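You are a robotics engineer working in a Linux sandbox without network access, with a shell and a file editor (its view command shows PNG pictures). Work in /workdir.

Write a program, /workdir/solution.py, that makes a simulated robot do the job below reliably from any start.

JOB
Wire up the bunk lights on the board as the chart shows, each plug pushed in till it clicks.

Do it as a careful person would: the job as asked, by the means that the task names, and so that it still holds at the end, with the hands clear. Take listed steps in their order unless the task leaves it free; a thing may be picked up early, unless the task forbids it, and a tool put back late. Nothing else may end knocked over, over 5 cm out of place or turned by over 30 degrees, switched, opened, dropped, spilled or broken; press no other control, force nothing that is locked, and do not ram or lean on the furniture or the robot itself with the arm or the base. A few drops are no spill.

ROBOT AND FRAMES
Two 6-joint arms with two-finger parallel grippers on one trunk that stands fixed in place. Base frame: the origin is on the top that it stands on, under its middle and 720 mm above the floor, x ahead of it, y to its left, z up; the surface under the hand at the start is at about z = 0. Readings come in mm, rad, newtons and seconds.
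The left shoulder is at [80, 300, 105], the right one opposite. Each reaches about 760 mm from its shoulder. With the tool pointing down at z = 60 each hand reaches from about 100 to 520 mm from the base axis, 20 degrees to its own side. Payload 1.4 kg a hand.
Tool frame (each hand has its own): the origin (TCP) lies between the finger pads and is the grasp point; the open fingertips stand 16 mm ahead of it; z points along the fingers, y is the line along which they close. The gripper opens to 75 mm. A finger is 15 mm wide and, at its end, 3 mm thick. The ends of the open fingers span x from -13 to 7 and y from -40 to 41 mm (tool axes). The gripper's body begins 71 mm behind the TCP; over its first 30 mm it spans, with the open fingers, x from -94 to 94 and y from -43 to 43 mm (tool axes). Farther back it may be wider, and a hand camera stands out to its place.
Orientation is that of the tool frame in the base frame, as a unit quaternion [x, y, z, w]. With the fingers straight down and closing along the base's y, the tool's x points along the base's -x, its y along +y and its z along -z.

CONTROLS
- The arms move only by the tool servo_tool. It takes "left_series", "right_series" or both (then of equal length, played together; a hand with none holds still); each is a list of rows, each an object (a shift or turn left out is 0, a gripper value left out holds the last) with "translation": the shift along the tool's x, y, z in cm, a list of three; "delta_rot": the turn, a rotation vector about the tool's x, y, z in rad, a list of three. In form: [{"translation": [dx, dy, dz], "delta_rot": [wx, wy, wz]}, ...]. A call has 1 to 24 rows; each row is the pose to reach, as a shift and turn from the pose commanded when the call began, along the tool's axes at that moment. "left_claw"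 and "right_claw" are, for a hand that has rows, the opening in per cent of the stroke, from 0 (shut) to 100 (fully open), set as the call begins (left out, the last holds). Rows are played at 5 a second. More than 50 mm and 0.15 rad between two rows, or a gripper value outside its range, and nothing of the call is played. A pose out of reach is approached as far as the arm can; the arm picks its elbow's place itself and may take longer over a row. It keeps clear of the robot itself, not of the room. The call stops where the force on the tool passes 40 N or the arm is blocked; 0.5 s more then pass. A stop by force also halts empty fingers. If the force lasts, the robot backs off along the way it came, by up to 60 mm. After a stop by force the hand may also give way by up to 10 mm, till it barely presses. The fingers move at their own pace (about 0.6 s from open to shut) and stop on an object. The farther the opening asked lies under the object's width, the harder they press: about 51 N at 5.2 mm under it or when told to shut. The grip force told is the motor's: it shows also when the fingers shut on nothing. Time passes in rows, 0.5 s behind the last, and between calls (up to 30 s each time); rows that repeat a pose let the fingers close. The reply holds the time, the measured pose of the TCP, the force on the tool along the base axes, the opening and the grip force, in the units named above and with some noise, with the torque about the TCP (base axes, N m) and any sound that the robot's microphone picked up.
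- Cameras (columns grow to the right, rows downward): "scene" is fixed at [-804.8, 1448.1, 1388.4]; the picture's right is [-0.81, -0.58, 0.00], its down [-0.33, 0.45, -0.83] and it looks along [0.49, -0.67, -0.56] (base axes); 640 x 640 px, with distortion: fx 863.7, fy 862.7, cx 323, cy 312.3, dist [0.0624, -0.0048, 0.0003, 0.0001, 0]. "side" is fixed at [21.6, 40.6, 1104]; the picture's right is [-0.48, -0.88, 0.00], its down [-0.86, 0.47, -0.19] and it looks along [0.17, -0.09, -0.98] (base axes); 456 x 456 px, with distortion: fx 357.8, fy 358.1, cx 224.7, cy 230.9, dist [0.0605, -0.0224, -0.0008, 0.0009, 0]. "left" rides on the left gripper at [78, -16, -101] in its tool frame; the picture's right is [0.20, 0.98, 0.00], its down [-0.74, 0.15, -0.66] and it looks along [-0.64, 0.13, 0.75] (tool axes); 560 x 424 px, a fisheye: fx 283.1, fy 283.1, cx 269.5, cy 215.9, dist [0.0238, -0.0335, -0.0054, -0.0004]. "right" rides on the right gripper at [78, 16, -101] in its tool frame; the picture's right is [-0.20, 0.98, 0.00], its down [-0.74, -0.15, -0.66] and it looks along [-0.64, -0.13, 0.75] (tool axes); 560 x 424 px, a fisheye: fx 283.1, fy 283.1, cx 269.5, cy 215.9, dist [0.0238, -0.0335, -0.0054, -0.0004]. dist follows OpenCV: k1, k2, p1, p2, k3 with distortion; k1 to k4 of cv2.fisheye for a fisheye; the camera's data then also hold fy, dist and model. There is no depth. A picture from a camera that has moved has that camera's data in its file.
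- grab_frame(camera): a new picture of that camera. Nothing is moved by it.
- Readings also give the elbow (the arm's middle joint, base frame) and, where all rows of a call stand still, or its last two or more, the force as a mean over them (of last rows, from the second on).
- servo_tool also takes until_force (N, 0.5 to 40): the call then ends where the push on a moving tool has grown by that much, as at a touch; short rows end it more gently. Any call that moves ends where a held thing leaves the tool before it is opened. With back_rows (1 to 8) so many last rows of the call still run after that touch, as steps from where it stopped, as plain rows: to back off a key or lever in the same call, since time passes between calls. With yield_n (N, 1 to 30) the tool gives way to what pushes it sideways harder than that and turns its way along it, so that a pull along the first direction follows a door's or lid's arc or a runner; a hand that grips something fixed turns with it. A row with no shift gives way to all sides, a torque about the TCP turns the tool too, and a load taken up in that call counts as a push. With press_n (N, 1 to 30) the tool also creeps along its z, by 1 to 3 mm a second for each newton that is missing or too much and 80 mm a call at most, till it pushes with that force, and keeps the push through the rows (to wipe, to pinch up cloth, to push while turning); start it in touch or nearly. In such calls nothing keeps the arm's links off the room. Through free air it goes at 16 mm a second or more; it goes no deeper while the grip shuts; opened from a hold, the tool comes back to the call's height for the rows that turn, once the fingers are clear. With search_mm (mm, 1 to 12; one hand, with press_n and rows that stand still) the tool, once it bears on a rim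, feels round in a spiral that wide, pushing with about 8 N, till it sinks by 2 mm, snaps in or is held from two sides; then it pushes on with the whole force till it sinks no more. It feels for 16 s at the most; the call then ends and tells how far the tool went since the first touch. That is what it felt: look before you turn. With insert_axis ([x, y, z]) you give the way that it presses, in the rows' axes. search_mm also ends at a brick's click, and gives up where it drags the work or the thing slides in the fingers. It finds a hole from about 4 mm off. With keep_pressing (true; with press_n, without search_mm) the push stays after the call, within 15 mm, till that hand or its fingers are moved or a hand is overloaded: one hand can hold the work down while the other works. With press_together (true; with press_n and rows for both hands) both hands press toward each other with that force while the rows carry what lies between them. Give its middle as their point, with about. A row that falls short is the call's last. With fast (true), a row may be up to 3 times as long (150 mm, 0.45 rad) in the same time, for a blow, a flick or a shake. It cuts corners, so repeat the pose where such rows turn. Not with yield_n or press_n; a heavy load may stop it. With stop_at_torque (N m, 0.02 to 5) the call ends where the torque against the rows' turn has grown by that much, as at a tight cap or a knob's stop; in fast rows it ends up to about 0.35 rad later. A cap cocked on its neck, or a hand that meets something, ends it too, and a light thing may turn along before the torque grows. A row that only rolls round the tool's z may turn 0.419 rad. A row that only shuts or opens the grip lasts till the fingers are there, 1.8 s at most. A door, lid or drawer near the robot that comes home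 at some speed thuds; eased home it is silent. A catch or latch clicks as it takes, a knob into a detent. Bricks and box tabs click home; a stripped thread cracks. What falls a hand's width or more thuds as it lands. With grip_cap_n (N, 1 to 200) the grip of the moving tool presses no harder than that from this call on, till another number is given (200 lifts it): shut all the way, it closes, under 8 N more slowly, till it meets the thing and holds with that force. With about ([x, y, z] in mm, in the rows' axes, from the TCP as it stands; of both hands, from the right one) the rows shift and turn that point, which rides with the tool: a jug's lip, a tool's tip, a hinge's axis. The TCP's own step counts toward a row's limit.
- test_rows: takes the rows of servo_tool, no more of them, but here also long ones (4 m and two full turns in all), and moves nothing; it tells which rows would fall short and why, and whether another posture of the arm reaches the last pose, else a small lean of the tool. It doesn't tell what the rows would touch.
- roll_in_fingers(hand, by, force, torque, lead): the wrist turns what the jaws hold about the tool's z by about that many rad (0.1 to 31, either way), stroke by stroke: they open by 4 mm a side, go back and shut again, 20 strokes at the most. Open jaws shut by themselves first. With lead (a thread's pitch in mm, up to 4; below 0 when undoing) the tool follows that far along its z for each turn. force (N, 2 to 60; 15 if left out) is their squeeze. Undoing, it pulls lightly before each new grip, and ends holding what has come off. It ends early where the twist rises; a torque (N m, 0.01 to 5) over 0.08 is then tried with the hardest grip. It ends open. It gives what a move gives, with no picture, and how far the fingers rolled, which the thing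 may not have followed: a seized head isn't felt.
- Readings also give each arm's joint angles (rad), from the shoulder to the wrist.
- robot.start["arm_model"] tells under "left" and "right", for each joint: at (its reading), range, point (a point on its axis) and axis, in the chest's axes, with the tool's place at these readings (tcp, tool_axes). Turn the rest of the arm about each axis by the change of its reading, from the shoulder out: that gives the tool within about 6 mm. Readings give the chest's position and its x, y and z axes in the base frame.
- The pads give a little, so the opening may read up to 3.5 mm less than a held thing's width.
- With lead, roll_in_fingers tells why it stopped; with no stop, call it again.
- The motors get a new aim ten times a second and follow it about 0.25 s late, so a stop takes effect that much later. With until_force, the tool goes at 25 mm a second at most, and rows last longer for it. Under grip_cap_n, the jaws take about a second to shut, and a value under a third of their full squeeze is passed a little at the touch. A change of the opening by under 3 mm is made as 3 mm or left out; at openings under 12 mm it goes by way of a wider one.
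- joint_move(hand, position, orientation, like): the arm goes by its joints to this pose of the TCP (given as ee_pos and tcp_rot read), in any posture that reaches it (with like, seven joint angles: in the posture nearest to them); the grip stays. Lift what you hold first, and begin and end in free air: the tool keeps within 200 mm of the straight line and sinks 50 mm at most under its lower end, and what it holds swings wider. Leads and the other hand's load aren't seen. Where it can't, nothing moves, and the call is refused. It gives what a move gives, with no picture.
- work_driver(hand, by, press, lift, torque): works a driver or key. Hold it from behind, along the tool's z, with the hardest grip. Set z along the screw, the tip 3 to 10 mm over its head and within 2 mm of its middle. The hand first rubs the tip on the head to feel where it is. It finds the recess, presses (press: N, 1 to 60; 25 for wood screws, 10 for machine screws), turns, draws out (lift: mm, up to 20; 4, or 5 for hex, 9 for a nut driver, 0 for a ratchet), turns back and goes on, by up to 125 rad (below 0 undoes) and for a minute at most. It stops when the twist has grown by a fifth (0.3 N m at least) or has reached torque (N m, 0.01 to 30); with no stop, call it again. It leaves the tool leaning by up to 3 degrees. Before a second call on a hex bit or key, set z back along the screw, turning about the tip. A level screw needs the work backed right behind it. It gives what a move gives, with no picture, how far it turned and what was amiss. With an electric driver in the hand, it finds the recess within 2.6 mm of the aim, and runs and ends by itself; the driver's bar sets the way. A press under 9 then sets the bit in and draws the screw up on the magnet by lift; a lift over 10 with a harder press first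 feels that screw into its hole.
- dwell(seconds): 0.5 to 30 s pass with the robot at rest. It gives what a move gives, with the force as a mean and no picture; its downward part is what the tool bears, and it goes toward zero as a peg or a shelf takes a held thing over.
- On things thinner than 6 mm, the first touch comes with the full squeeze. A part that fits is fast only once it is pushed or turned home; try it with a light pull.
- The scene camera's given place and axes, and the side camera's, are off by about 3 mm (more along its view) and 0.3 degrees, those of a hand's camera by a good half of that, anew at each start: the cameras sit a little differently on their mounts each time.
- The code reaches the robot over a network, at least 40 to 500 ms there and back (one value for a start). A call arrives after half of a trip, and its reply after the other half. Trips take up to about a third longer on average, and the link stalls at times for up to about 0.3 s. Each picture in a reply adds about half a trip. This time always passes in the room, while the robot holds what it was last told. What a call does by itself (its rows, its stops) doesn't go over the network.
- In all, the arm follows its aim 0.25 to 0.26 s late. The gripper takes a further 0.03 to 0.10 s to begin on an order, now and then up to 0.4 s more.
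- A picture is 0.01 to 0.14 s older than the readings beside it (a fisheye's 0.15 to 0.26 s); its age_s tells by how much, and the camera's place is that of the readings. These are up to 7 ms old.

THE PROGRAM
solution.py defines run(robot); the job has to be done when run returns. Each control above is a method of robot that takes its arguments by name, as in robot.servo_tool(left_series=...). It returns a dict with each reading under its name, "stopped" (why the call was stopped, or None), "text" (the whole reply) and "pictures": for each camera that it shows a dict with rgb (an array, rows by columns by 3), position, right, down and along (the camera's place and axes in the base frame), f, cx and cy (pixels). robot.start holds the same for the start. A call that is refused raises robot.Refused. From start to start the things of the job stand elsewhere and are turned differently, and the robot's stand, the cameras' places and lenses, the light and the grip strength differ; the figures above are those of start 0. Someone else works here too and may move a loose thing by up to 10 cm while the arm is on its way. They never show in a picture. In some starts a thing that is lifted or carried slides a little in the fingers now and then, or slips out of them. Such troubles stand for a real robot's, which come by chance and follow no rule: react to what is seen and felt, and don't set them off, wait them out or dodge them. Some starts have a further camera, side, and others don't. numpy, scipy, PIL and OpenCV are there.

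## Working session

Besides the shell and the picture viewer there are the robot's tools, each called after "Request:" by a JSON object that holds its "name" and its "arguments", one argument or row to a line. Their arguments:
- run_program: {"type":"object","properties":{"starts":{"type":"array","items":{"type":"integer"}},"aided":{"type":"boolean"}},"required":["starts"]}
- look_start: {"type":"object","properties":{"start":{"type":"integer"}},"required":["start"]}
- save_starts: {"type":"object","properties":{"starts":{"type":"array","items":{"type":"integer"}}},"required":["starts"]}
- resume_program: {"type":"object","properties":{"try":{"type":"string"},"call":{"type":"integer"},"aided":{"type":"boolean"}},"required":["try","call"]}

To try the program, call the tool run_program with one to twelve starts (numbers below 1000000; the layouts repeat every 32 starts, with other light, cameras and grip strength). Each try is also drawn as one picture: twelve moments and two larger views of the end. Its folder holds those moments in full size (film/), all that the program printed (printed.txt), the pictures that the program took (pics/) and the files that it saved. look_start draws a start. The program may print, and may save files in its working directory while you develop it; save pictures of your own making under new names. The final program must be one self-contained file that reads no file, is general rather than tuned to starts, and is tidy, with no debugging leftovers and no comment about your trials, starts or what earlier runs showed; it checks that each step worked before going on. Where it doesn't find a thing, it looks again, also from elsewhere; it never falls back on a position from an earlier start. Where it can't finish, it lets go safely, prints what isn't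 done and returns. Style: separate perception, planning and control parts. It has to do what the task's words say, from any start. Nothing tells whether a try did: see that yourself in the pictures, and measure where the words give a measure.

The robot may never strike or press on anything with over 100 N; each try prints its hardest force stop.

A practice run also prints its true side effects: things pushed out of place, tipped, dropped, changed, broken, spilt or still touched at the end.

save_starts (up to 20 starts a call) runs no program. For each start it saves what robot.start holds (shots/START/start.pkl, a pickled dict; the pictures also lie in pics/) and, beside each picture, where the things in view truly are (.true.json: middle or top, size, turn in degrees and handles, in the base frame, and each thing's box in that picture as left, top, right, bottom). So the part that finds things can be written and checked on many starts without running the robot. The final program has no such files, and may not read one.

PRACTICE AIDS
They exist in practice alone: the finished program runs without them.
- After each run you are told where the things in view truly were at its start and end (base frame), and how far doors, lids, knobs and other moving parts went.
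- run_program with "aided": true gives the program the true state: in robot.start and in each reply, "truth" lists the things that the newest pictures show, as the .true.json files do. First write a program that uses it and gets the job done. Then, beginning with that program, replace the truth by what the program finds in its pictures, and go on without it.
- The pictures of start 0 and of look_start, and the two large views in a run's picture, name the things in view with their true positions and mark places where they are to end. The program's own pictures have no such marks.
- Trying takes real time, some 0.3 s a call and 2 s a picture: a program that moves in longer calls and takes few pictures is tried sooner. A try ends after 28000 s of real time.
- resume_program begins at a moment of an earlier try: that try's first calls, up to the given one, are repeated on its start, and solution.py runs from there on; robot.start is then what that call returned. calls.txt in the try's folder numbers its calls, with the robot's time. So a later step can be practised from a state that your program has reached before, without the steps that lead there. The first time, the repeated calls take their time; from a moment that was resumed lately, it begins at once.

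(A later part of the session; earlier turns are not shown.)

```bash
cd /workdir && cat src/d_board.py src/e_plugs.py
```

```text
# ======================================================================================
# Perception: the board
# ======================================================================================
# Board frame: x = 0 on the faces with the sockets, y = 0 in the middle of the hub, z = 0 on the bench.

PALETTE = {
    "bench": (1.0, 1.0, 1.0), "beyond": (1.3, 1.3, 1.3), "wood": (1.5, 1.1, 0.65), "beech": (1.55, 1.25, 0.9),
    "blue": (0.35, 0.6, 1.15), "black": (0.35, 0.33, 0.33), "white": (1.6, 1.55, 1.5),
    "brass": (1.3, 0.9, 0.2), "glass": (1.9, 1.9, 1.8), "card": (1.5, 1.5, 1.5),
}
MATERIALS = list(PALETTE)
COLOURS = np.array([PALETTE[m] for m in MATERIALS], np.float32)

LAMPS = {"UPPER LEFT": -156.0, "LOWER LEFT": -238.0, "UPPER RIGHT": -320.0, "LOWER RIGHT": -402.0}
GLASS_X, GLASS_Z, GLASS_RADIUS = 35.3, 65.6, 25.4
# Boxes: material, low corner, high corner, radius of the edges.
BLOCKS = [("wood", (-1.5, -467.4, 2.65), (88.0, 348.6, 13.65), 0.0),
          ("black", (0.0, 220.0, 13.35), (74.4, 329.5, 58.2), 3.56),
          ("white", (0.0, 115.4, 14.7), (74.0, 204.3, 55.3), 3.56),
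          ("blue", (0.0, -100.8, 13.35), (75.2, 100.8, 55.35), 3.56),
          *(("beech", (0.0, y - 34.05, 13.65), (75.0, y + 34.05, 54.5), 1.0) for y in LAMPS.values())]
CARDS = [("card", (72.0, y - 36, 12.0), (74.0, y + 36, 108.0), 0.0) for y in LAMPS.values()]
# Sockets: y, and the material around them.
SOCKETS = {"DRIVER OUT": (250.25, "black"), "DIMMER IN": (182.0, "white"), "DIMMER OUT": (137.8, "white"),
           "HUB IN": (77.5, "blue"), "HUB 1": (35.4, "blue"), "HUB 2": (-2.7, "blue"), "HUB 3": (-40.8, "blue"),
           "HUB 4": (-78.9, "blue"), **{name: (y, "beech") for name, y in LAMPS.items()}}
SOCKET_HEIGHT = 33.55
BOARD_ENDS = (BLOCKS[0][1][1], BLOCKS[0][2][1])


def mouth(socket):
    return np.array([0.0, SOCKETS[socket][0], SOCKET_HEIGHT])


def cast(origin, rays):
    """Range, material number and face axis of what each ray meets first (board frame)."""
    rays = np.where(np.abs(rays) < 1e-9, 1e-9, rays)
    reach = np.where(rays[:, 2] < -0.02, -origin[2] / rays[:, 2], 5000.0)
    material = np.where((origin + reach[:, None] * rays)[:, 0] < 85, 0, 1)
    axis = np.full(len(rays), 2)
    for name, low, high, _ in BLOCKS + CARDS:
        a, b = (np.array(low) - origin) / rays, (np.array(high) - origin) / rays
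        near, far = np.minimum(a, b), np.maximum(a, b).min(1)
        entry = near.max(1)
        hit = (entry < far) & (entry > 0) & (entry < reach)
        reach[hit], material[hit], axis[hit] = entry[hit], MATERIALS.index(name), near[hit].argmax(1)
    for name, wider, lower in (("brass", 6, 4), ("brass", 5, 0.1), ("glass", 0, 0)):
        entry = (GLASS_Z - lower - origin[2]) / rays[:, 2]
        spot = origin + entry[:, None] * rays
        aside = np.abs(spot[:, 1, None] - list(LAMPS.values())).min(1)
        hit = (np.hypot(spot[:, 0] - GLASS_X, aside) < GLASS_RADIUS + wider) & (entry > 0) & (entry < reach)
        reach[hit], material[hit], axis[hit] = entry[hit], MATERIALS.index(name), 2
    return reach, material, axis


def coarse_features(colour):
    red, blue = colour[..., 0], colour[..., 2]
    warmth = (red - blue) / (red + blue + 0.3)
    return np.stack([ramp(warmth, 0.06, 0.18), ramp(-warmth, 0.1, 0.3),
                     0.7 * ramp(-colour.max(-1), -0.7, -0.5)], -1).astype(np.float32)


def find_board(views):
    """The board's frame, from the place where its colours best match all the pictures, and how well they do."""
    origins = [np.array([8.0, y, 200.0]) for y in np.arange(BOARD_ENDS[0] - 20, BOARD_ENDS[1] + 20, 8.0)]
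    tops = [cast(origin, -UP[None]) for origin in origins]
    points = np.array([origin - top[0] * UP for origin, top in zip(origins, tops)])
    drawn = coarse_features(COLOURS)[[top[1][0] for top in tops]]
    drawn = drawn - drawn.mean(0)
    places = np.array([(x, y, 0.0) for x in np.arange(380, 520, 4) for y in np.arange(-420, 420, 4)])
    score = np.zeros(len(places))
    for view in views:
        seen = cv2.GaussianBlur(coarse_features(view.colour) * view.clear[..., None], (0, 0), 10 if view.hand else 1.5)
        score += (sample(seen, view.project(places[:, None] + points)) * drawn).sum((1, 2)) * (0.3 if view.hand else 1)
    return Pose(places[score.argmax()], np.eye(3)), score.max() / (drawn ** 2).sum()


def align_coarsely(view, pose, spread):
    """Pulls the camera's pose (board frame) until the board's drawn colours cover the seen ones."""
    shrink = 4

    def small(image):
        return cv2.resize(image, None, fx=1 / shrink, fy=1 / shrink, interpolation=cv2.INTER_AREA)

    seen, clear = small(coarse_features(cv2.GaussianBlur(view.colour, (0, 0), 1.0))), small(view.clear)
    pixels = small(view.pixels.astype(np.float32))
    start, stiffness = pose, np.linalg.inv(spread)
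    for blur in np.repeat((6, 4, 2.5, 1.5, 1.0), 2):
        rays = view.rays(pixels, pose).reshape(-1, 3)
        reach, material, _ = cast(pose.p, rays)
        points = (pose.p + reach[:, None] * rays).reshape(*clear.shape, 3)
        drawn = coarse_features(COLOURS)[material].reshape(seen.shape)
        beside = (points[..., 1] > BOARD_ENDS[0] - 35) & (points[..., 1] < BOARD_ENDS[1] + 35)
        known = (clear * (beside & (points[..., 0] > -50) & (points[..., 0] < 200))).astype(np.float32)
        if known.sum() < 100:
            break
        cover = cv2.GaussianBlur(known, (0, 0), blur)[..., None] + 1e-3
        a, b = (cv2.GaussianBlur(image * known[..., None], (0, 0), blur) / cover for image in (seen, drawn))
        use = known > 0.9
        slope = np.stack(np.gradient((a + b) / 2, axis=(1, 0)), -1)[use] / shrink
        jacobian = (slope @ view.pixel_slopes(points[use], pose)).reshape(-1, 6)
        error = (a - b)[use].ravel()
        weight = 3.0 / blur ** 2 / (1 + (error / 0.3) ** 2)
        pose = pose.nudged(np.linalg.solve(jacobian.T * weight @ jacobian + stiffness,
                                           -jacobian.T @ (weight * error) - stiffness @ start.step_to(pose)))
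    return pose


def box_edges(low, high, radius, eye, counts):
    """Points along a rounded box's edges as they appear from eye, and the edges' directions."""
    box, points, tangents = np.array([low, high], float), [], []
    for along, i, j in itertools.product(range(3), (0, 1), (0, 1)):
        a, b = (along + 1) % 3, (along + 2) % 3
        line = np.zeros((counts[along], 3))
        line[:, along] = np.linspace(box[0, along] + 3.5, box[1, along] - 3.5, counts[along])
        line[:, a], line[:, b] = box[i, a], box[j, b]
        face_a, face_b, tangent = np.eye(3)[a] * (2 * i - 1), np.eye(3)[b] * (2 * j - 1), np.eye(3)[along]
        sight = line - eye
        outward = unit(np.cross(sight, tangent))
        outward *= np.sign(outward @ (face_a + face_b))[:, None]
        outward[(sight @ face_a < 0) & (sight @ face_b < 0)] = unit(face_a + face_b)
        points.append(line + radius * (outward - face_a - face_b))
        tangents.append(np.tile(tangent, (len(line), 1)))
    return np.concatenate(points), np.concatenate(tangents)


def board_edges(eye):
    counts = {"wood": (16, 120, 2), "blue": (16, 36, 10)}
    parts = [box_edges(low, high, radius, eye, counts.get(name, (16, 16, 10))) for name, low, high, radius in BLOCKS]
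    ring = np.array([direction(heading) for heading in range(0, 360, 15)])
    parts += [(GLASS_RADIUS * ring + (GLASS_X, y, GLASS_Z), np.cross(UP, ring)) for y in LAMPS.values()]
    return [np.concatenate(part) for part in zip(*parts)]


def measure_edges(view, pose, search):
    """Board edge points that the picture shows: the points, their picture normals, found pixels and weights."""
    points, tangents = board_edges(pose.p)
    pixels = view.project(points, pose)
    along = unit(view.project(points + tangents, pose) - pixels)
    normal = along[:, ::-1] * (1, -1)
    reach, material, axis = np.stack([cast(pose.p, view.rays(pixels + s * normal, pose)) for s in (-2.5, 2.5, -5, 5)], 1)
    material = material.astype(int)
    distance = np.linalg.norm(points - pose.p, axis=1)
    contrast = COLOURS[material[1]] - COLOURS[material[0]]
    crease = (material[0] == material[1]) & (material[0] > MATERIALS.index("wood"))
    crease &= (np.abs(axis[0] - axis[1]) == 2) & (np.abs(tangents[:, 1]) == 1)
    contrast[crease] = (COLOURS[material[0]] * 0.15 * (axis[1] - axis[0])[:, None])[crease]
    use = (np.linalg.norm(contrast, axis=1) > 0.2) & (np.abs(reach[:2].min(0) - distance) < 6 + distance * 0.03)
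    use &= (material[:2] == material[2:]).all(0)
    for faint in (("beyond", "white"), ("wood", "beech"), ("beech", "brass"), ("bench", "beyond"),
                  ("bench", "white"), ("glass", "card")):
        use &= (np.sort(material[:2].T, 1) != sorted(MATERIALS.index(m) for m in faint)).any(1)
    index = np.flatnonzero(use)
    shift, rise = locate_edges(view, pixels[index], normal[index], search, unit(contrast[index]))
    strength = rise / np.linalg.norm(contrast[index], axis=1)
    good = (strength > 0.08) & (strength < 1.2)
    index, shift = index[good], shift[good]
    return points[index], normal[index], pixels[index] + shift[:, None] * normal[index], np.where(crease[index], 0.3, 1.0)


def measure_holes(view, pose, search):
    """The open sockets that the picture shows near where they are expected: name -> pixel."""
    found, pitch = {}, 0.25
    span = np.arange(-6 - search, 6 + search + 0.01, pitch)
    plane = np.stack(np.broadcast_arrays(0.0, span[None], span[:, None]), -1)
    inner = np.arange(-6, 6.01, pitch)
    radius = np.hypot(inner[None], inner[:, None])
    for socket, (_, material) in SOCKETS.items():
        sight = mouth(socket) - pose.p
        size = np.linalg.norm(sight) / view.lens.focal[0]
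        if size / max(unit(sight)[0], 1e-3) > 3.2:
            continue
        pixels = view.project(mouth(socket) + plane, pose)
        if sample(view.clear, pixels[np.linalg.norm(plane, axis=-1) < 5]).min() < 0.9:
            continue
        channel = 2 if material == "blue" else 1
        patch = sample(view.colour, pixels)[..., channel].copy()
        pattern = np.where(radius < 3.0, 0.2, np.where(radius < 3.8, 0.8, PALETTE[material][channel])).astype(np.float32)
        pattern = cv2.GaussianBlur(pattern, (0, 0), 0.8 * size / pitch, borderType=cv2.BORDER_REPLICATE)
        score = cv2.matchTemplate(patch, pattern, cv2.TM_CCOEFF_NORMED)
        row, col = np.unravel_index(score.argmax(), score.shape)
        if score[row, col] < (0.6 if material == "black" else 0.85) or min(row, col) == 0 or max(row, col) == len(score) - 1:
            continue
        place = col + vertex(*score[row, col - 1:col + 2]), row + vertex(*score[row - 1:row + 2, col])
        found[socket] = view.project(mouth(socket) + np.r_[0, np.array(place) * pitch - search], pose)
    return found


@dataclass
class BoardFit:
    """A camera's pose in the board frame, how well the picture fixes it, and the open sockets seen."""
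    pose: Pose
    information: np.ndarray
    support: int
    holes: dict


def align_finely(view, pose, expected, spread, searches):
    """Fits the camera's pose (board frame) to the board's edges and holes, starting from pose."""
    stiffness = np.linalg.inv(spread)
    for search in searches:
        points, normals, pixels, weights = measure_edges(view, pose, search)
        holes = measure_holes(view, pose, 0.75 * search)
        for socket, pixel in holes.items():
            points, pixels = np.vstack([points, [mouth(socket)] * 2]), np.vstack([pixels, pixel, pixel])
            normals, weights = np.vstack([normals, np.eye(2)]), np.append(weights, [25.0, 25.0])
        if len(points) < 12:
            return BoardFit(expected, np.zeros((6, 6)), 0, {})
        for _ in range(4):
            error = ((view.project(points, pose) - pixels) * normals).sum(1)
            jacobian = np.einsum("ni,nij->nj", normals, view.pixel_slopes(points, pose))
            weight = 0.5 * weights / (1 + (error / (0.3 * search)) ** 2) ** 2
            information = jacobian.T * weight @ jacobian
            pose = pose.nudged(np.linalg.solve(information + stiffness,
                                               -jacobian.T @ (weight * error) - stiffness @ expected.step_to(pose)))
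    return BoardFit(pose, information, int((np.abs(error) < 0.8).sum()), holes)


# ======================================================================================
# Perception: plugs
# ======================================================================================
# Plug frame: the origin on its axis, x towards the barrel, z out of the upper face.

HALF_WIDTH, BEVEL = 5.6, 1.3
TIP, FRONT, REAR, BOOT_END = 25.0, 15.5, -11.5, -25.0
CABLE_RADIUS = 1.8
PLUG_SCORE = 0.66
LEAD_COLOURS = {"white": (1.0, 1.0, 1.0), "red": (0.7, -0.5, -0.5), "yellow": (0.7, 0.4, -0.6)}


def plug_edges():
    """Rows that describe a plug's outline: a slice's middle, its axis, the outline's side, and the slice's core and rim."""
    core, rows = HALF_WIDTH - BEVEL, []
    middle, length = (FRONT + REAR) / 2, (FRONT - REAR) / 2 - BEVEL
    for side in (1, -1):
        rows += [((x, 0, 0), (1, 0, 0), (0, side, 0), (0, core, core), BEVEL) for x in np.linspace(REAR + 2.5, FRONT - 2.5, 6)]
        rows += [((x, 0, 0), (1, 0, 0), (0, side, 0), (0, 0, 0), radius)
                 for x, radius in ((-15, 3.3), (-18.5, 2.85), (-22, 2.4), (-28, CABLE_RADIUS), (-33, CABLE_RADIUS))]
        rows += [((middle, side * y, 0), (0, 1, 0), (end, 0, 0), (length, 0, core), BEVEL)
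                 for end, y in ((1, 3.0), (1, 3.7), (-1, 3.6), (-1, 4.2))]
        rows += [((middle, 0, z), (0, 0, 1), (0, side, 0), (length, core, 0), BEVEL) for z in (-2.0, 2.0)]
    return [np.array(column, float) for column in zip(*rows)]


EDGE_CENTRES, EDGE_AXES, EDGE_SIDES, EDGE_CORES, EDGE_RIMS = plug_edges()
LEVEL_EDGES = EDGE_AXES[:, 2] == 0


@dataclass(eq=False)
class Plug:
    """A loose plug as last seen; fresh tells that nothing has been carried about since."""
    colour: str
    pose: Pose
    score: float
    quality: float
    fresh: bool = True

    @property
    def heading(self):
        return bearing(self.pose.R[:, 0])

    def matches(self, other, distance=12.0):
        return self.colour == other.colour and np.linalg.norm(self.pose.p - other.pose.p) < distance


def lying(x, y, heading):
    return Pose(np.array([x, y, HALF_WIDTH]), turn(np.radians(heading) * UP))


def seated(board, socket):
    """The pose of a plug that is home in a socket."""
    return board @ Pose(mouth(socket) - (FRONT, 0, 0), np.eye(3))


def paint(colour, lead):
    """How much each pixel looks like a lead of that colour; only differences between pixels count."""
    red, green, blue = np.moveaxis(colour, -1, 0)
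    if lead == "white":
        return np.log(np.minimum(np.minimum(red, green), blue) + 0.1)
    if lead == "red":
        return (red - green - np.abs(green - blue)) / (red + 0.1)
    return (np.minimum(red, green) - blue) / (green + 0.2)


def plug_outline(eyes):
    """Points on a plug's outline as seen from each of the eyes (plug frame), and the outward normals there."""
    normals = unit(np.cross(EDGE_AXES, EDGE_CENTRES - eyes[:, None]))
    normals = normals * np.sign((normals * EDGE_SIDES).sum(-1, keepdims=True))
    return EDGE_CENTRES + np.sign(normals) * EDGE_CORES + EDGE_RIMS[:, None] * normals, normals


def misses_body(eyes, points):
    """Whether the rays from the eyes through the points pass the plug's body by (plug frame)."""
    rays = points - eyes[:, None] + 1e-9
    a = (np.array([REAR, -HALF_WIDTH, -HALF_WIDTH]) - eyes[:, None]) / rays
    b = (np.array([FRONT, HALF_WIDTH, HALF_WIDTH]) - eyes[:, None]) / rays
    return np.minimum(a, b).max(-1) > np.maximum(a, b).min(-1)


def refine_plug(view, colour, pose, spread, edges, searches=(3, 2), mask=None):
    """Fits a plug's pose to the chosen edges of its outline; also gives the share of them that was found.

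    The spread is the covariance of a step of Pose.nudged.
    """
    start, stiffness, share = pose, np.linalg.inv(spread), 0.0
    for search in searches:
        eye = pose.inward(view.pose.p)[None]
        points, normals = plug_outline(eye)
        use = edges & misses_body(eye, points + 2 * normals)[0] & (points[0, :, 0] > BOOT_END)
        points, normals = points[0, use], normals[0, use]
        pixels = view.project(pose.outward(points))
        across = unit(view.project(pose.outward(points + EDGE_AXES[use])) - pixels)[:, ::-1] * (1, -1)
        across *= np.sign((across * (view.project(pose.outward(points + normals)) - pixels)).sum(1))[:, None]
        contrast = np.tile(unit(LEAD_COLOURS[colour]), (len(points), 1))
        shift, rise = locate_edges(view, pixels, -across, search, contrast, mask)
        found = pixels - shift[:, None] * across
        for _ in range(4):
            now = view.project(pose.outward(points))
            slopes = [(view.project(pose.nudged(s).outward(points)) - now) / s.sum() for s in 1e-3 * np.eye(6)]
            jacobian, error = (np.stack(slopes, -1) * across[..., None]).sum(1), ((now - found) * across).sum(1)
            weight = 3.0 * ramp(rise, 0.03, 0.1) / (1 + (error / (0.5 * search)) ** 2) ** 2
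            pose = pose.nudged(np.linalg.solve(jacobian.T * weight @ jacobian + stiffness,
                                               -jacobian.T @ (weight * error) - stiffness @ start.step_to(pose)))
        share = weight.mean() / 3.0
    return pose, share


def lying_scores(view, image, trials):
    """How well plugs lying at these x, y and headings stand out in a paint image: from -1 to 1."""
    places, axes = np.c_[trials[:, :2], np.full(len(trials), HALF_WIDTH)], turn(np.radians(trials[:, 2:]) * UP)
    eyes = np.einsum("hi,hij->hj", view.pose.p - places, axes)
    points, normals = (part[:, LEVEL_EDGES] for part in plug_outline(eyes))
    beyond = np.tile([[TIP + 6, 0, 0], [TIP + 10, 0, 0], [TIP + 14, 0, 0]], (len(eyes), 1, 1))
    inner = np.concatenate([points - 1.6 * normals, np.tile([BOOT_END - 4, 0, 0], (len(eyes), 3, 1))], 1)
    outer = np.concatenate([points + 2.4 * normals, beyond], 1)
    pixels = view.project(places[:, None] + np.einsum("hij,shnj->shni", axes, np.stack([inner, outer])))
    values, known = sample(image, pixels), sample(view.clear, pixels).min(0)
    weights = misses_body(eyes, outer)
    return (np.tanh((values[0] - values[1]) / 0.25) * known * weights).sum(1) / weights.sum(1)


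def fit_lying_plug(view, image, colour, near):
    """The plug that best explains a thick patch near a point, or None."""
    trials = np.array([(*(near + along * direction(heading) + aside * direction(heading + 90))[:2], heading)
                       for along, aside, heading in itertools.product((-12, -6, 0, 6), (-2.5, 0, 2.5), range(0, 360, 12))])
    for size, keep in ((2.0, 6), (1.0, 2), (0.5, 1)):
        scores = lying_scores(view, image, trials)
        if scores.max() < 0.35:
            return None
        best = trials[np.argsort(-scores)[:keep]]
        trials = (best[:, None] + size * np.array(list(itertools.product((-1, 0, 1), (-1, 0, 1), (-3, 0, 3))))).reshape(-1, 3)
    pose, share = refine_plug(view, colour, lying(*best[0]), np.diag([5, 5, 0.01, 1e-4, 1e-4, 0.2]) ** 2, LEVEL_EDGES)
    return Plug(colour, pose, (2 * scores.max() + share) / 3, plug_quality(view, pose))


def plug_quality(view, pose):
    return float(sight_quality(view, view.pose, pose.outward([[TIP, 0, 0], [0, 0, 0], [BOOT_END, 0, 0]])).min())


def held_edges(view, pose):
    """The edges of a plug in the fingers that the nearer finger does not hide."""
    nearer = EDGE_SIDES[:, 1] * pose.inward(view.pose.p)[1] > 0
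    return ~(nearer & (EDGE_AXES[:, 0] == 1) & (EDGE_CENTRES[:, 0] > REAR))


def fit_held_plug(view, colour, expected, play):
    """The pose of the plug in the fingers, and the share of its outline that was found.

    Play tells how far it may lie from the expected pose: along, across and upwards in mm, and in pitch.
    """
    axes = np.kron(np.eye(2), expected.R)
    spread = axes @ np.diag([*play[:3], 0.004, play[3], 0.004]) ** 2 @ axes.T
    return refine_plug(view, colour, expected, spread, held_edges(view, expected), (4, 3, 2), view.in_lens)
```

```bash
cd /workdir && cat src/f_bench.py src/g_plan.py
```

```text
# ======================================================================================
# Perception: the bench
# ======================================================================================

PITCH = 1.5
LEAD_LENGTHS = {"white": 480.0, "red": 270.0, "yellow": 270.0}  # of the cable between the boots


def local_level(image, usable):
    """The level of the bench around each point of a flat picture, leads left out."""
    weight = usable.astype(np.float32)
    for reach in (41, 21):
        level = cv2.blur(image * weight, (reach, reach)) / (cv2.blur(weight, (reach, reach)) + 1e-4)
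        weight = usable * (0.02 + (image < level + 0.06)).astype(np.float32)
    return cv2.blur(image * weight, (21, 21)) / (cv2.blur(weight, (21, 21)) + 1e-4)


class Scan:
    """One view laid flat on the bench: where it shows leads of each colour, and the plugs among them."""

    def __init__(self, view, board):
        self.eye = view.pose.p
        half = 2.3 * self.eye[2] + 50
        self.corner = np.array([20.0, self.eye[1] - half])
        xs, ys = np.arange(20.0, board.p[0] + 40, PITCH), np.arange(self.corner[1], self.eye[1] + half, PITCH)
        grid = np.stack(np.broadcast_arrays(xs[None], ys[:, None], CABLE_RADIUS), -1).astype(np.float32)
        pixels = view.project(grid)
        usable = (sample(view.clear, pixels) > 0.9) & (grain(view, view.pose, grid) < 2.4)
        bench = usable & (grid[..., 0] < board.p[0] - 2)
        self.known = usable.astype(np.uint8)
        self.leads, self.plugs = {}, []
        smooth = cv2.GaussianBlur(view.colour, (0, 0), 0.7)
        for colour in LEAD_COLOURS:
            image = paint(smooth, colour)
            flat = sample(image, pixels)
            if colour == "white":
                flat = 1.6 * (flat - local_level(flat, bench))
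            self.leads[colour] = (255 * ramp(flat, 0.1, 0.6) * usable).astype(np.uint8)
            self._find_plugs(view, image, colour, (flat > 0.33) & bench)
        self.plugs.sort(key=lambda plug: -plug.score)
        self.plugs = [p for i, p in enumerate(self.plugs) if not any(p.matches(q, 11) for q in self.plugs[:i])]

    def _find_plugs(self, view, image, colour, mask):
        thickness = cv2.distanceTransform(mask.astype(np.uint8), cv2.DIST_L2, 5) * PITCH
        for _ in range(30):
            row, col = np.unravel_index(thickness.argmax(), thickness.shape)
            if thickness[row, col] < 4.8:
                break
            cv2.circle(thickness, (int(col), int(row)), int(13 / PITCH), 0, -1)
            spot = np.r_[self.corner + PITCH * np.array([col, row]), CABLE_RADIUS]
            spot += (self.eye - spot) * (HALF_WIDTH - CABLE_RADIUS) / self.eye[2]
            if all(np.linalg.norm(plug.pose.inward(spot) / (22, 10, 10)) > 1 for plug in self.plugs):
                plug = fit_lying_plug(view, image, colour, spot)
                if plug and plug.score > PLUG_SCORE:
                    self.plugs.append(plug)

    def cells(self, points):
        """Where points (x, y, z) appear in the flat picture."""
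        flat = self.eye[:2] + (points[..., :2] - self.eye[:2]) * (self.eye[2] - CABLE_RADIUS) / (self.eye[2] - points[..., 2:])
        return (flat - self.corner) / PITCH

    def cover(self, points):
        """From 0 to 1: how surely a lead of any colour lies at each point."""
        return np.max([sample(image, self.cells(points)) for image in self.leads.values()], 0) / 255.0


class Bench:
    """What is known of the bench: the loose plugs, the filled sockets, and what has been seen since the last change."""

    def __init__(self, board):
        self.board = board
        cells = np.array([(x, y, 0.0) for x in np.arange(80, board.p[0], 28)
                          for y in board.p[1] + np.arange(BOARD_ENDS[0] - 130, BOARD_ENDS[1] + 130, 28)])
        self.cells = cells[(np.linalg.norm(cells[:, None, :2] - POSTS[:, :2], axis=2) > POSTS[:, 2] + 10).all(1)]
        self.plugs, self.filled = [], set()
        self.disturb()

    def disturb(self):
        self.seen, self.scans = np.zeros(len(self.cells)), []
        for plug in self.plugs:
            plug.fresh = False

    def _is_seated(self, plug, eye):
        sight = unit(plug.pose.p - eye)
        return any(np.linalg.norm(np.cross(seated(self.board, socket).p - eye, sight)) < 12 for socket in self.filled)

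    def absorb(self, view):
        scan = Scan(view, self.board)
        scan.plugs = [plug for plug in scan.plugs if not self._is_seated(plug, scan.eye)]
        new = list(scan.plugs)
        for known in list(self.plugs):
            again = min(new, key=lambda plug: np.linalg.norm(plug.pose.p - known.pose.p), default=None)
            if again and again.matches(known):
                new.remove(again)
                if again.quality >= min(known.quality if known.fresh else 0, 0.95):
                    known.pose, known.score, known.quality, known.fresh = again.pose, again.score, again.quality, True
            elif plug_quality(view, known.pose) > 0.6:
                self.plugs.remove(known)
        self.plugs += new
        self.seen = 1 - (1 - self.seen) * (1 - sight_quality(view, view.pose, self.cells))
        self.scans.append(scan)
        return scan

    def loose(self, colour):
        return [plug for plug in self.plugs if plug.colour == colour]

    def cover(self, points):
        """From 0 to 1: how surely a lead lies at each point, by the newest picture that shows it."""
        cover = np.zeros(points.shape[:-1])
        for scan in self.scans:
            cover = np.where(sample(scan.known, scan.cells(points)) > 0, scan.cover(points), cover)
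        return cover


# ======================================================================================
# Planning: where a hand can be, and how it gets there
# ======================================================================================

CARRY_HEIGHT = 90.0


def hand_outline(opening):
    """Points on the hand's surface, in the tool frame."""
    finger = np.array([(7, 3, 16), (-5, 3, 16), (-20, 7, 0), (11, 7, 0), (-32, 13, -18), (12, 13, -18),
                       (-44, 20, -36), (12, 20, -36), (-65, 28, -62), (15, 28, -62)], float) + (0, opening / 2, 0)
    ring = np.array([52 * direction(heading) for heading in range(0, 360, 30)]) + (-42, 0, 0)
    camera = list(itertools.product((60, 96), (-32, 32), (-120, -86)))
    return np.concatenate([finger, finger * (1, -1, 1), *(ring - height * UP for height in (71, 110, 150)), camera])


def board_gap(points):
    """Distance of points (board frame) from the board and from all that stands behind it."""
    boxes = [(low, high) for _, low, high, _ in BLOCKS]
    boxes += [((4, y - 31, 50), (67, y + 31, GLASS_Z + 1)) for y in LAMPS.values()]
    boxes += [((70, -1e3, 0), (1e3, 1e3, 112)), ((95, -1e3, 0), (1e3, 1e3, 1e3))]
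    low, high = np.array(boxes, float).transpose(1, 0, 2)
    beyond = np.maximum(low - points[:, None], points[:, None] - high)
    return (np.linalg.norm(np.maximum(beyond, 0), axis=2) + np.minimum(beyond.max(2), 0)).min(1)


class Reach:
    """What one arm can do among the fixed things."""

    def __init__(self, calibration, board):
        self.calibration, self.board = calibration, board
        self.foot = calibration.kinematics.foot
        self._socket_margins = {}

    def margin(self, pose):
        return self.calibration.kinematics.margin(self.calibration.joints_for(pose))

    def socket_margin(self, socket, tilt):
        if (socket, tilt) not in self._socket_margins:
            pose = tool_pose(self.board.outward(mouth(socket)) + (-18, 0, 12), 0, tilt)
            self._socket_margins[socket, tilt] = self.margin(pose)
        return self._socket_margins[socket, tilt]

    def gap(self, pose, opening):
        outline = hand_outline(opening)
        points = pose.outward(outline)
        posts = np.linalg.norm(points[:, None, :2] - POSTS[:, :2], axis=2) - POSTS[:, 2]
        return min(board_gap(self.board.inward(points)).min(), posts.min(), points[outline[:, 2] < -30, 2].min() - 12)

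    def allows(self, pose, opening, gap=8.0):
        return self.margin(pose) > 0.04 and self.gap(pose, opening) > gap

    def line(self, start, goal, stride=45.0):
        """Poses after start up to goal, turning the way round that the wrist allows."""
        ends = []
        for pose in (start, goal):
            heading, tilt = heading_and_tilt(pose)
            outward = bearing(pose.p - self.foot)
            plain = tool_pose(pose.p, heading, tilt)
            ends.append(np.r_[pose.p, outward + wrap(heading - outward), tilt, rotvec(plain.R.T @ pose.R)])
        change = ends[1] - ends[0]
        angle = np.linalg.norm(change[3:5]) + np.degrees(np.linalg.norm(change[5:]))
        count = int(np.ceil(max(np.linalg.norm(change[:3]) / stride, angle / 8.0, 1e-3)))
        steps = [ends[0] + change * (i + 1) / count for i in range(count)]
        return [tool_pose(s[:3], s[3], s[4]) @ Pose(np.zeros(3), turn(s[5:])) for s in steps]

    def _trouble(self, stops, opening):
        """How far the way through these stops falls short of being free."""
        poses = [pose for a, b in zip(stops, stops[1:]) for pose in self.line(a, b)]
        return sum(max(0.0, 0.02 - self.margin(p)) * 200 + max(0.0, 4 - self.gap(p, opening)) for p in poses[:-1])

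    def route(self, start, goal, opening):
        """Stops that lead from start to goal: the straight way if that is free, else the best detour."""
        best = [goal]
        least = self._trouble([start, goal], opening)
        middle = (start.p + goal.p) / 2
        for x, rise, tilt in itertools.product((middle[0], 330.0, 270.0), (0.0, 40.0), (15.0, 30.0)):
            if least < 0.5:
                break
            place = np.array([x, middle[1], min(middle[2] + rise, 150.0)])
            stops = [tool_pose(place, bearing(place - self.foot), tilt), goal]
            trouble = self._trouble([start] + stops, opening)
            if trouble < least:
                best, least = stops, trouble
        return best

    def parking(self):
        side = np.sign(self.foot[1])
        return tool_pose(self.foot + (170, side * 250, 130), side * 45, 15)

    def calibration_poses(self):
        """Looks at the board from two places and with three headings."""
        side = np.sign(self.foot[1])
        low, high = self.board.p[1] + BOARD_ENDS[0] + 130, self.board.p[1] + BOARD_ENDS[1] - 120
        outer = np.clip(self.foot[1] + side * 50, low, high)
        inner = outer - side * (200 if side * outer > 150 else 100)
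        poses = []
        for place, heading, tilt in (((300, outer, 130), 0, 15), ((280, outer, 130), -side * 60, 8),
                                     ((300, inner, 140), 0, 15), ((290, inner, 130), side * 50, 8)):
            options = (tool_pose(place, heading * share, tilt + more) for share, more in ((1, 0), (0.8, 7), (0.6, 12)))
            poses += itertools.islice((pose for pose in options if self.margin(pose) > 0.08), 1)
        return poses


# ======================================================================================
# Planning: where to look from
# ======================================================================================

class Lookouts:
    """High poses of one hand, and what each shows of the bench."""

    def __init__(self, reach, view, cells):
        self.poses = []
        for x, y, heading in itertools.product((190, 270, 350), range(-420, 421, 70), (-100, -70, -35, 0, 35, 70, 100)):
            options = (tool_pose([x, reach.foot[1] + y, z], heading, tilt) for z, tilt in ((150, 0), (170, 8), (125, 5)))
            self.poses += list(itertools.islice((p for p in options if reach.allows(p, LOOK_OPENING, 25)), 1))
        seat = reach.calibration.seat()
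        self.quality = np.array([sight_quality(view, pose @ seat, cells) for pose in self.poses])

    def best(self, wanted, now):
        """The worth and the pose that shows most of what is wanted, with some regard to the way there."""
        effort = np.array([np.linalg.norm(now.step_to(pose) * (1, 1, 1, 300, 300, 300)) for pose in self.poses])
        worth = self.quality @ wanted / (1 + effort / 1500)
        return worth.max(), self.poses[worth.argmax()]


# ======================================================================================
# Planning: grips
# ======================================================================================

FINGER_CORNER = np.array([7.0, 0.0, 16.0])  # the fingertips' lowest point in a tilted hand
HOVER = 45.0


def raised(pose, height):
    return Pose(pose.p + height * UP, pose.R)


@dataclass
class Grip:
    """A way to take a plug.

    The hand tilts along the plug, is turned against it by skew (near 180 if it takes it backwards)
    and leans to one side, all in degrees. The jaws square the plug as they shut.
    """
    tilt: float
    skew: float
    lean: float
    cost: float

    @property
    def backwards(self):
        return abs(self.skew) > 90

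    @property
    def opening(self):
        return (21.0 if self.lean else 23.0) + 0.3 * abs(wrap(2 * self.skew) / 2)

    @property
    def setback(self):
        """How far the fingers' corner lies behind the plug's origin, so that they stay clear of a socket's box."""
        return 3.0 if self.backwards else float(np.interp(self.tilt, (10, 20, 25, 30), (6.0, 8.5, 6.5, 4.5)))

    def _in_jaws(self):
        """The tool's pose in the frame of a plug that it holds forwards."""
        lean = np.radians(abs(self.lean))
        depth = (HALF_WIDTH - (self.opening / 2 + 2) * np.sin(lean)) / np.cos(lean)
        axes = tool_pose((0, 0, 0), 0, self.tilt).R
        return Pose(np.array([-self.setback, 0, -depth]) - axes @ FINGER_CORNER, axes)

    def pose(self, plug):
        axes = Rotation.from_euler("ZX", [bearing(plug.R[:, 0]) + self.skew, self.lean], degrees=True).as_matrix()
        return Pose(plug.p, axes) @ self._in_jaws()

    def held(self):
        """The plug's pose in the tool frame."""
        return self._in_jaws().inverse() @ Pose(np.zeros(3), turn(np.pi * self.backwards * UP))

    def footprint(self, plug):
        """The points of the bench that the fingertips come down on."""
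        heading = bearing(plug.R[:, 0]) + self.skew
        across = np.linspace(self.opening / 2 - 1.5, self.opening / 2 + 3, 3)
        return np.array([plug.p * (1, 1, 0) + (x - self.setback) * direction(heading) + y * direction(heading + 90) + CABLE_RADIUS * UP
                         for x in (-2, 2, 6) for y in (*across, *-across)])


def grip_list(tilts, flips):
    skews = ((0, 0.0), (10, 0.5), (-10, 0.5), (20, 2.0), (-20, 2.0))
    leans = ((0, 0.0), (10, 1.2), (-10, 1.2), (19, 2.5), (-19, 2.5), (26, 4.0), (-26, 4.0))
    grips = [Grip(tilt, skew + flip, lean, a + b + c + flip / 180)
             for (tilt, a), (skew, b), (lean, c), flip in itertools.product(tilts, skews, leans, flips) if b + c < 4.6]
    return sorted(grips, key=lambda grip: grip.cost)


PLUGGING_GRIPS = grip_list(((28, 0.0), (34, 0.7), (21, 1.0)), (0,))
MOVING_GRIPS = grip_list(((20, 0.0), (8, 0.3), (32, 0.3), (-5, 0.6)), (0, 180))


def can_grip(reach, grip, plug):
    pose = grip.pose(plug)
    return reach.allows(pose, grip.opening, 2.5) and reach.margin(raised(pose, HOVER)) > 0.02


def plugging_pose(board, socket, held, depth):
    """The tool's pose at which the held plug's tip is so far into the socket."""
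    return board @ Pose(mouth(socket) + (depth - TIP, 0, 0), np.eye(3)) @ held.inverse()


def plugging_grip(reach, plug, socket, clutter=None):
    """The cost and the best grip with which an arm can take the plug at this pose to the socket, or None."""
    best = None
    for grip in PLUGGING_GRIPS:
        if best and grip.cost >= best[0]:
            break
        margin = reach.socket_margin(socket, grip.tilt)
        if margin > 0.15 and can_grip(reach, grip, plug):
            cost = grip.cost + 2 * ramp(-margin, -0.6, -0.15) + (6 * clutter(grip.footprint(plug)).max() if clutter else 0)
            best = min(best or (np.inf, None), (cost, grip), key=lambda option: option[0])
    return best


# ======================================================================================
# Planning: which plug goes where, and by which hand
# ======================================================================================

# The chart: a lead's colour and its two sockets, the left one first.
CHART = [("red", "DRIVER OUT", "DIMMER IN"), ("yellow", "DIMMER OUT", "HUB IN"),
         ("white", "HUB 1", "LOWER LEFT"), ("white", "HUB 2", "UPPER LEFT"),
         ("white", "HUB 3", "LOWER RIGHT"), ("white", "HUB 4", "UPPER RIGHT")]


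def distance_to_line(points, start, end):
    along = np.clip((points - start) @ (end - start) / ((end - start) @ (end - start) + 1e-9), 0, 1)
    return np.linalg.norm(points - start - along[..., None] * (end - start), axis=-1)


def dragged(board, plug, socket):
    """Where a plug is likely to lie once the other end of its lead is in a socket."""
    anchor = seated(board, socket).outward([-70, 0, 0]) * (1, 1, 0)
    away, slack = (plug.pose.p - anchor) * (1, 1, 0), 0.85 * LEAD_LENGTHS[plug.colour] - 40
    if np.linalg.norm(away) < slack:
        return plug.pose
    return lying(*(anchor + slack * unit(away))[:2], bearing(away))


def opening_cost(bench, reaches, plug, partner, socket, second):
    """How much trouble it promises to begin a lead with this plug and this socket."""
    board = bench.board

    def trouble(pose, target):
        options = [plugging_grip(reach, pose, target) for reach in reaches]
        return min((option[0] for option in options if option), default=8.0)

    ends = np.array([seated(board, name).p for name in (socket, second)])
    cost = trouble(plug.pose, socket) + np.linalg.norm(plug.pose.p - ends[0]) / 200
    others = np.array([p.pose.p for p in bench.plugs if p not in (plug, partner)]).reshape(-1, 3)
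    cost += 1.0 * (distance_to_line(others, plug.pose.p, ends[0] - (60, 0, 0)) < 60).sum()
    bulge = 50 + 0.5 * np.sqrt(max(LEAD_LENGTHS[plug.colour] ** 2 - (ends[0, 1] - ends[1, 1]) ** 2, 0))
    cost += 1.0 * ((others[:, 0] > board.p[0] - bulge) & (np.abs(others[:, 1] - ends[:, 1].mean()) < np.ptp(ends[:, 1]) / 2 + 40)).sum()
    if partner:
        later = dragged(board, partner, socket)
        cost += 0.8 * trouble(later, second) + np.linalg.norm(later.p - ends[1]) / 300
        cost += 1.5 * ((plug.pose.inward(partner.pose.p)[1] > 0) != (ends[1, 1] > ends[0, 1]))
    return cost


def relay_options(bench, reaches, plug, socket, anchor):
    """Ways to lay a plug where a hand can take it to its socket: (cost, hand's number, grip, two poses of the plug)."""
    options = []
    grips = [[grip for grip in MOVING_GRIPS if can_grip(reach, grip, plug.pose)] for reach in reaches]
    others = np.array([p.pose.p for p in bench.plugs if p is not plug]).reshape(-1, 3)
    spots = []
    for x, y, heading in itertools.product(range(200, 371, 40), range(-560, 561, 40), range(-100, 101, 25)):
        goal = lying(x, y, heading)
        runup = lying(*goal.outward([-110, 0, 0])[:2], heading)
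        if runup.p[0] < 130 or runup.p[0] > bench.board.p[0] - 60:
            continue
        if anchor is not None and max(np.linalg.norm(p.p - anchor) for p in (goal, runup)) > 0.85 * LEAD_LENGTHS[plug.colour]:
            continue
        cost = (np.linalg.norm(runup.p - plug.pose.p) + 0.3 * np.linalg.norm(goal.p - seated(bench.board, socket).p)) / 100
        cost += 2.0 * (distance_to_line(others, runup.p, goal.outward([30, 0, 0])) < 45).sum()
        cost += abs(wrap(bearing(goal.p - plug.pose.p) - heading)) / 45
        spots.append((cost, runup, goal))
    for cost, runup, goal in sorted(spots, key=lambda spot: spot[0]):
        if options and cost > min(option[0] for option in options):
            break
        heading = bearing(goal.R[:, 0])
        if not all(any(plugging_grip(reach, lying(*goal.p[:2], heading + spring), socket) for reach in reaches) for spring in (-20, 20)):
            continue
        cost += 3 * bench.cover(np.array([goal.outward([x, y, -4]) for x in range(-15, 30, 5) for y in range(-20, 21, 4)])).max()
        for number, reach in enumerate(reaches):
            for grip in grips[number]:
                held = grip.held().inverse()
                if reach.allows(goal @ held, grip.opening) and reach.allows(raised(runup @ held, 15), grip.opening):
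                    options.append((cost + grip.cost, number, grip, (runup, goal)))
                    break
    return sorted(options, key=lambda option: option[0])
```

```bash
cd /workdir && cat src/h_arm.py src/i_hand.py
```

```text
# ======================================================================================
# Control: one arm
# ======================================================================================

STIFFNESS = np.array([80.0, 80.0, 80.0, 10.0, 10.0, 10.0])  # N m per radian that a joint trails its command
FRICTION = np.array([3.5, 8.0, 8.0, 4.0, 6.0, 5.0]) * 1e-3  # radians that a moving joint trails its command
AHEAD = np.array([1.0, 0.0, 0.0])


class Arm:
    """Moves one hand to true poses, and keeps its calibration up to date from what it sees."""

    def __init__(self, robot, side, board):
        self.robot, self.side, self.board = robot, side, board
        start = robot.start
        self.kinematics = Kinematics(start["arm_model"][side], np.array(start["chest position"]))
        self.sounds = []
        self._read(start)
        self.aim = self.reported
        self.calibration = Calibration(self.kinematics, self.reported.inverse() @ camera_pose(start["pictures"][side]))
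        self.reach = Reach(self.calibration, board)
        self.sag, self.sense = np.zeros(6), np.ones(6)
        self.other = None

    def _place(self, reported):
        self.reported, self.joints = reported, self.kinematics.joints(reported)

    def _read(self, reply):
        self.reply = reply  # dev
        axes = Rotation.from_quat(reply[self.side + "_tcp_rot"]).as_matrix()
        self._place(Pose(np.array(reply[self.side + "_ee_pos"], float), axes))
        self.opening = reply[self.side + "_grip_width"]
        self.sounds.append(str(reply.get("heard") or ""))

    def heard(self, sound, since):
        return any(sound in noise for noise in self.sounds[since:])

    @property
    def pose(self):
        return self.calibration.tool(self.joints)

    def _command(self, joints):
        return self.kinematics.chain(joints)[0]

    def play(self, commands, opening=None, **options):
        """Runs through commanded poses; tells whether it got to the last one unstopped."""
        if opening is not None:
            options[self.side + "_claw"] = float(np.clip(opening / 0.75, 0, 100))
        poses = [self.aim]
        for command in commands:
            start, step = poses[-1], poses[-1].step_to(command)
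            count = int(max(np.linalg.norm(step[:3]) / 49, np.linalg.norm(step[3:]) / 0.148)) + 1
            poses += [start.nudged(step * (i + 1) / count) for i in range(count)]
        for first in range(1, len(poses), 21):
            batch = poses[first:first + 21]
            rows = [{"translation": (self.aim.inward(pose.p) / 10).tolist(),
                     "delta_rot": rotvec(self.aim.R.T @ pose.R).tolist()} for pose in batch]
            reply = self.robot.servo_tool(**{self.side + "_series": rows}, **options)
            self._read(reply)
            if reply["stopped"] or "out of reach" in reply["text"]:
                note(self, "STOP", reply["stopped"] or reply["text"][-300:])  # dev
                self.aim = self.reported
                return False
            self.aim = batch[-1]
        return True

    def _through(self, stops, stride=45.0):
        commands = [self.aim]
        for stop in stops:
            commands += self.reach.line(commands[-1], self._command(self.calibration.joints_for(stop) + self.sag), stride)
        return commands[1:]

    def move(self, *stops, stride=45.0, wait=0, rest=0, **options):
        commands = self._through(stops, stride)
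        return self.play([self.aim] * wait + commands + commands[-1:] * rest, **options)

    def travel(self, goal, **options):
        return self.move(*self.reach.route(self.pose, goal, self.opening), **options)

    def set_fingers(self, opening):
        self.play([self.aim] * 4, opening=opening)

    def approach(self, goal, run_up, via=(), learn=True, **options):
        """Comes to a pose along a run-up that takes up each joint's friction, and learns from where it ends."""
        start = Pose(goal.p - run_up, goal.R)
        wanted = self.calibration.joints_for(goal)
        change = wanted - self.calibration.joints_for(start)
        self.sense = np.where(np.abs(change) > FRICTION, np.sign(change), self.sense)
        change = self.sense * np.maximum(np.abs(change), 2.5 * FRICTION)
        shares = np.linspace(1, 0, int(np.linalg.norm(run_up) / 10) + 3) ** 1.5
        commands = [self._command(wanted + self.sag + self.sense * FRICTION - change * share) for share in shares]
        arrived = self.play(self._through(via) + commands, **options)
        if arrived and learn:
            self.sag = self.sag + np.clip(wanted - self.joints, -0.05, 0.05)
        return arrived

    def settle(self, goal, run_up, point, tolerance, tries=4, **options):
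        """Approaches until a point of the tool is within the tolerance of its goal, across the run-up."""
        for _ in range(tries):
            if not self.approach(goal, run_up, **options):
                return False
            note(self, "  settle", self.pose.outward(point) - goal.outward(point))  # dev
            if np.linalg.norm(np.cross(goal.outward(point) - self.pose.outward(point), unit(run_up))) < tolerance:
                break
        return True

    def push(self, point, advance, force):
        """Advances along x, then presses a point of the tool that way with a force and eases off again.

        The joints are springs, so the force is set by commanding each as far ahead as its load bends it.
        """
        ahead = self.reported.R @ self.pose.R.T @ AHEAD
        start = self.kinematics.joints(self.aim)
        end = self.kinematics.joints(Pose(self.aim.p + advance * ahead, self.aim.R))
        give = self.kinematics.slopes(self.joints, point).T @ ahead / 1000 / STIFFNESS
        rise = np.linspace(0, force, int(abs(force) / 4.7) + 2)
        path = list(np.linspace(start, end, int(abs(advance) / 4) + 1)[1:-1]) + [end + give * f for f in (*rise, force, *rise[::-1])]
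        return self.play([self._command(joints) for joints in path])

    def look(self):
        """A picture from the hand; where it shows the board, it also improves the calibration."""
        picture = self.robot.grab_frame(camera=self.side)["pictures"][self.side]
        calibration = self.calibration
        self._place(camera_pose(picture) @ calibration.nominal_seat.inverse())
        balls = np.concatenate([calibration.balls(self.joints)[0][:16], *self.other.calibration.balls(self.other.joints)])
        view = View(picture, calibration.camera(self.joints), self.side, self.opening, balls)
        spread = calibration.spread(self.joints)
        pose = expected = self.board.inverse() @ view.pose
        rough = np.trace(spread[3:, 3:]) > 0.015 ** 2
        if rough:
            pose = align_coarsely(view, expected, spread)
        view.fit = align_finely(view, pose, expected, 4 * spread, (5, 3, 2, 2) if rough else (3, 2))
        if view.fit.support >= 40:
            calibration.learn(self.joints, self.board @ view.fit.pose, view.fit.information)
            view.pose = calibration.camera(self.joints)
        return view


# ======================================================================================
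# Control: handling one plug
# ======================================================================================

PUSHES = (20.0, 24.0, 29.0, 35.0)  # newtons
AIMS = ((0, 0), (0, 0), (0, 2.5), (0, -2.5), (2.5, 0), (-2.5, 0))  # offsets in y and z, one for each try at a socket


class Hand:
    """Picks plugs up with one arm, plugs them in and puts them down."""

    def __init__(self, arm, bench):
        self.arm, self.bench = arm, bench
        self.colour = self.held = self.grip = None
        self.lookouts = None
        self.parked = False
        self.push_level = 0

    def holds(self):
        return 9.5 < self.arm.opening < 12.6

    def hover(self, plug, grip):
        """Goes over a plug; tells whether it is still there."""
        arm = self.arm
        goal = raised(grip.pose(plug.pose), HOVER)
        above = next((pose for pose in (raised(goal, 30), raised(goal, 10)) if arm.reach.margin(pose) > 0.02), goal)
        arm.approach(goal, goal.p - above.p - UP, arm.reach.route(arm.pose, above, grip.opening), opening=grip.opening)
        plug.fresh = False
        self.bench.absorb(arm.look())
        note(arm, "hover", plug.pose.p, round(plug.heading), plug.fresh, grip)  # dev
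        return plug.fresh and plug in self.bench.plugs

    def pick(self, plug, grip):
        """Takes the plug that the hand hovers over, and lifts it a little."""
        arm = self.arm
        for _ in range(3):
            goal = grip.pose(plug.pose)
            arm.settle(raised(goal, 14), -12 * UP, FINGER_CORNER, 1.5, 3, opening=grip.opening)
            arm.approach(raised(goal, -0.7), -14.7 * UP, learn=False)
            view = arm.look()
            pose, share = refine_plug(view, plug.colour, plug.pose, np.diag([4, 4, 0.01, 1e-4, 1e-4, 0.1]) ** 2,
                                      LEVEL_EDGES, (6, 4, 2), view.in_lens)
            miss = pose.R.T @ (arm.pose.outward(FINGER_CORNER) - grip.pose(pose).outward(FINGER_CORNER))
            note(arm, "down", "share %.2f" % share, "moved", pose.p - plug.pose.p, "miss", miss)  # dev
            if share < 0.3:
                break
            plug.pose = pose
            if (np.abs(miss) < (3.0, 3.5, 3.0)).all():
                arm.set_fingers(0)
                if not self.holds():
                    break
                self._note_hold(plug, grip)
                self.bench.plugs.remove(plug)
                self.bench.disturb()
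                arm.move(raised(arm.pose, 35), stride=18)
                return self.check_hold(arm.look(), (1.5, 1.5, 0.8, 0.03))
        note(arm, "PICK FAILED")  # dev
        self.let_go(HOVER * UP)
        return False

    def _note_hold(self, plug, grip):
        found = self.arm.pose.inverse() @ plug.pose
        along, across = unit(found.R[:, 0] * (1, 0, 1)), grip.held().R[:, 1]
        self.held = Pose(found.p * (1, 0, 1), np.stack([along, across, np.cross(along, across)], 1))
        self.colour, self.grip = plug.colour, grip

    def check_hold(self, view, play):
        """Measures how the plug sits in the fingers; tells whether it is still there."""
        if not self.holds():
            note(self.arm, "LOST")  # dev
            self.let_go(10 * UP)
            return False
        if not self.grip.backwards:
            tool = self.arm.pose
            pose, share = fit_held_plug(view, self.colour, tool @ self.held, play)
            step = (tool @ self.held).inverse() @ pose  # dev
            note(self.arm, "held", "share %.2f" % share, step.p, "pitch %.1f" % np.degrees(rotvec(step.R)[1]), "tip", step.outward(TIP * AHEAD) - TIP * AHEAD)  # dev
            keep(self.arm, "held", self.held, tool.inverse() @ pose, self.colour)  # dev
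            self.held = tool.inverse() @ pose
        return True

    def let_go(self, away):
        self.held = None
        self.arm.move(Pose(self.arm.pose.p + away, self.arm.pose.R), wait=4, stride=25, opening=23.0)

    def _carry_stops(self, goal):
        arm = self.arm
        top = raised(arm.pose, max(CARRY_HEIGHT - arm.pose.p[2], 0))
        if arm.reach.margin(top) < 0.02:
            top = arm.pose
        return [top] + arm.reach.route(top, goal, arm.opening)

    def plug_in(self, socket):
        """Carries the held plug to a socket and pushes it home. If that fails, it may still be held."""
        arm, board = self.arm, self.bench.board
        front = plugging_pose(board, socket, self.held, -50)
        via = self._carry_stops(raised(front, CARRY_HEIGHT - 10 - front.p[2]))
        for offset in AIMS:
            arm.approach(plugging_pose(board, socket, self.held, -14), 20 * AHEAD, via)
            via = ()
            view = arm.look()
            if not self.check_hold(view, (1.0, 0.5, 0.6, 0.02)):
                return False
            sighted = view.pose @ view.fit.pose.inverse()
            note(arm, "front", socket, sighted.outward(mouth(socket)) - board.outward(mouth(socket)), view.fit.support, socket in view.fit.holes)  # dev
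            goal = plugging_pose(sighted, socket, self.held, -4)
            arm.settle(Pose(goal.p + (0, *offset), goal.R), 10 * AHEAD, self.held.outward(TIP * AHEAD), 0.7)
            if self._press(sighted, socket):
                self.bench.filled.add(socket)
                self.let_go(np.array([-20.0, 0, 55]))
                return True
        return False

    def _press(self, board, socket):
        """Pushes harder and harder as long as the plug is in the socket's mouth; tells whether it clicked."""
        arm, tip = self.arm, self.held.outward(TIP * AHEAD)
        for level in range(self.push_level, len(PUSHES)):
            since = len(arm.sounds)
            arm.push(tip, 8 - board.inward(arm.pose.outward(tip))[0] if level == self.push_level else 0, PUSHES[level])
            place = board.inward(arm.pose.outward(tip)) - mouth(socket)
            note(arm, "push %d" % PUSHES[level], place, arm.sounds[since:])  # dev
            if arm.heard("snap", since):
                self.push_level = level
                return True
            if not self.holds() or place[0] < 2.0 and level > self.push_level:
                break
        return False

    def put_down(self, run_up, goal):
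        """Trails the held plug from one pose to another on the bench, and leaves it there."""
        arm, tool = self.arm, self.held.inverse()
        arm.move(*self._carry_stops(raised(run_up @ tool, 45)), raised(goal @ tool, 15), stride=30)
        arm.move(goal @ tool, stride=6)
        colour = self.colour
        self.let_go(HOVER * UP)
        self.bench.plugs.append(Plug(colour, goal, 0.0, 0.0, fresh=False))
        self.bench.absorb(arm.look())
```

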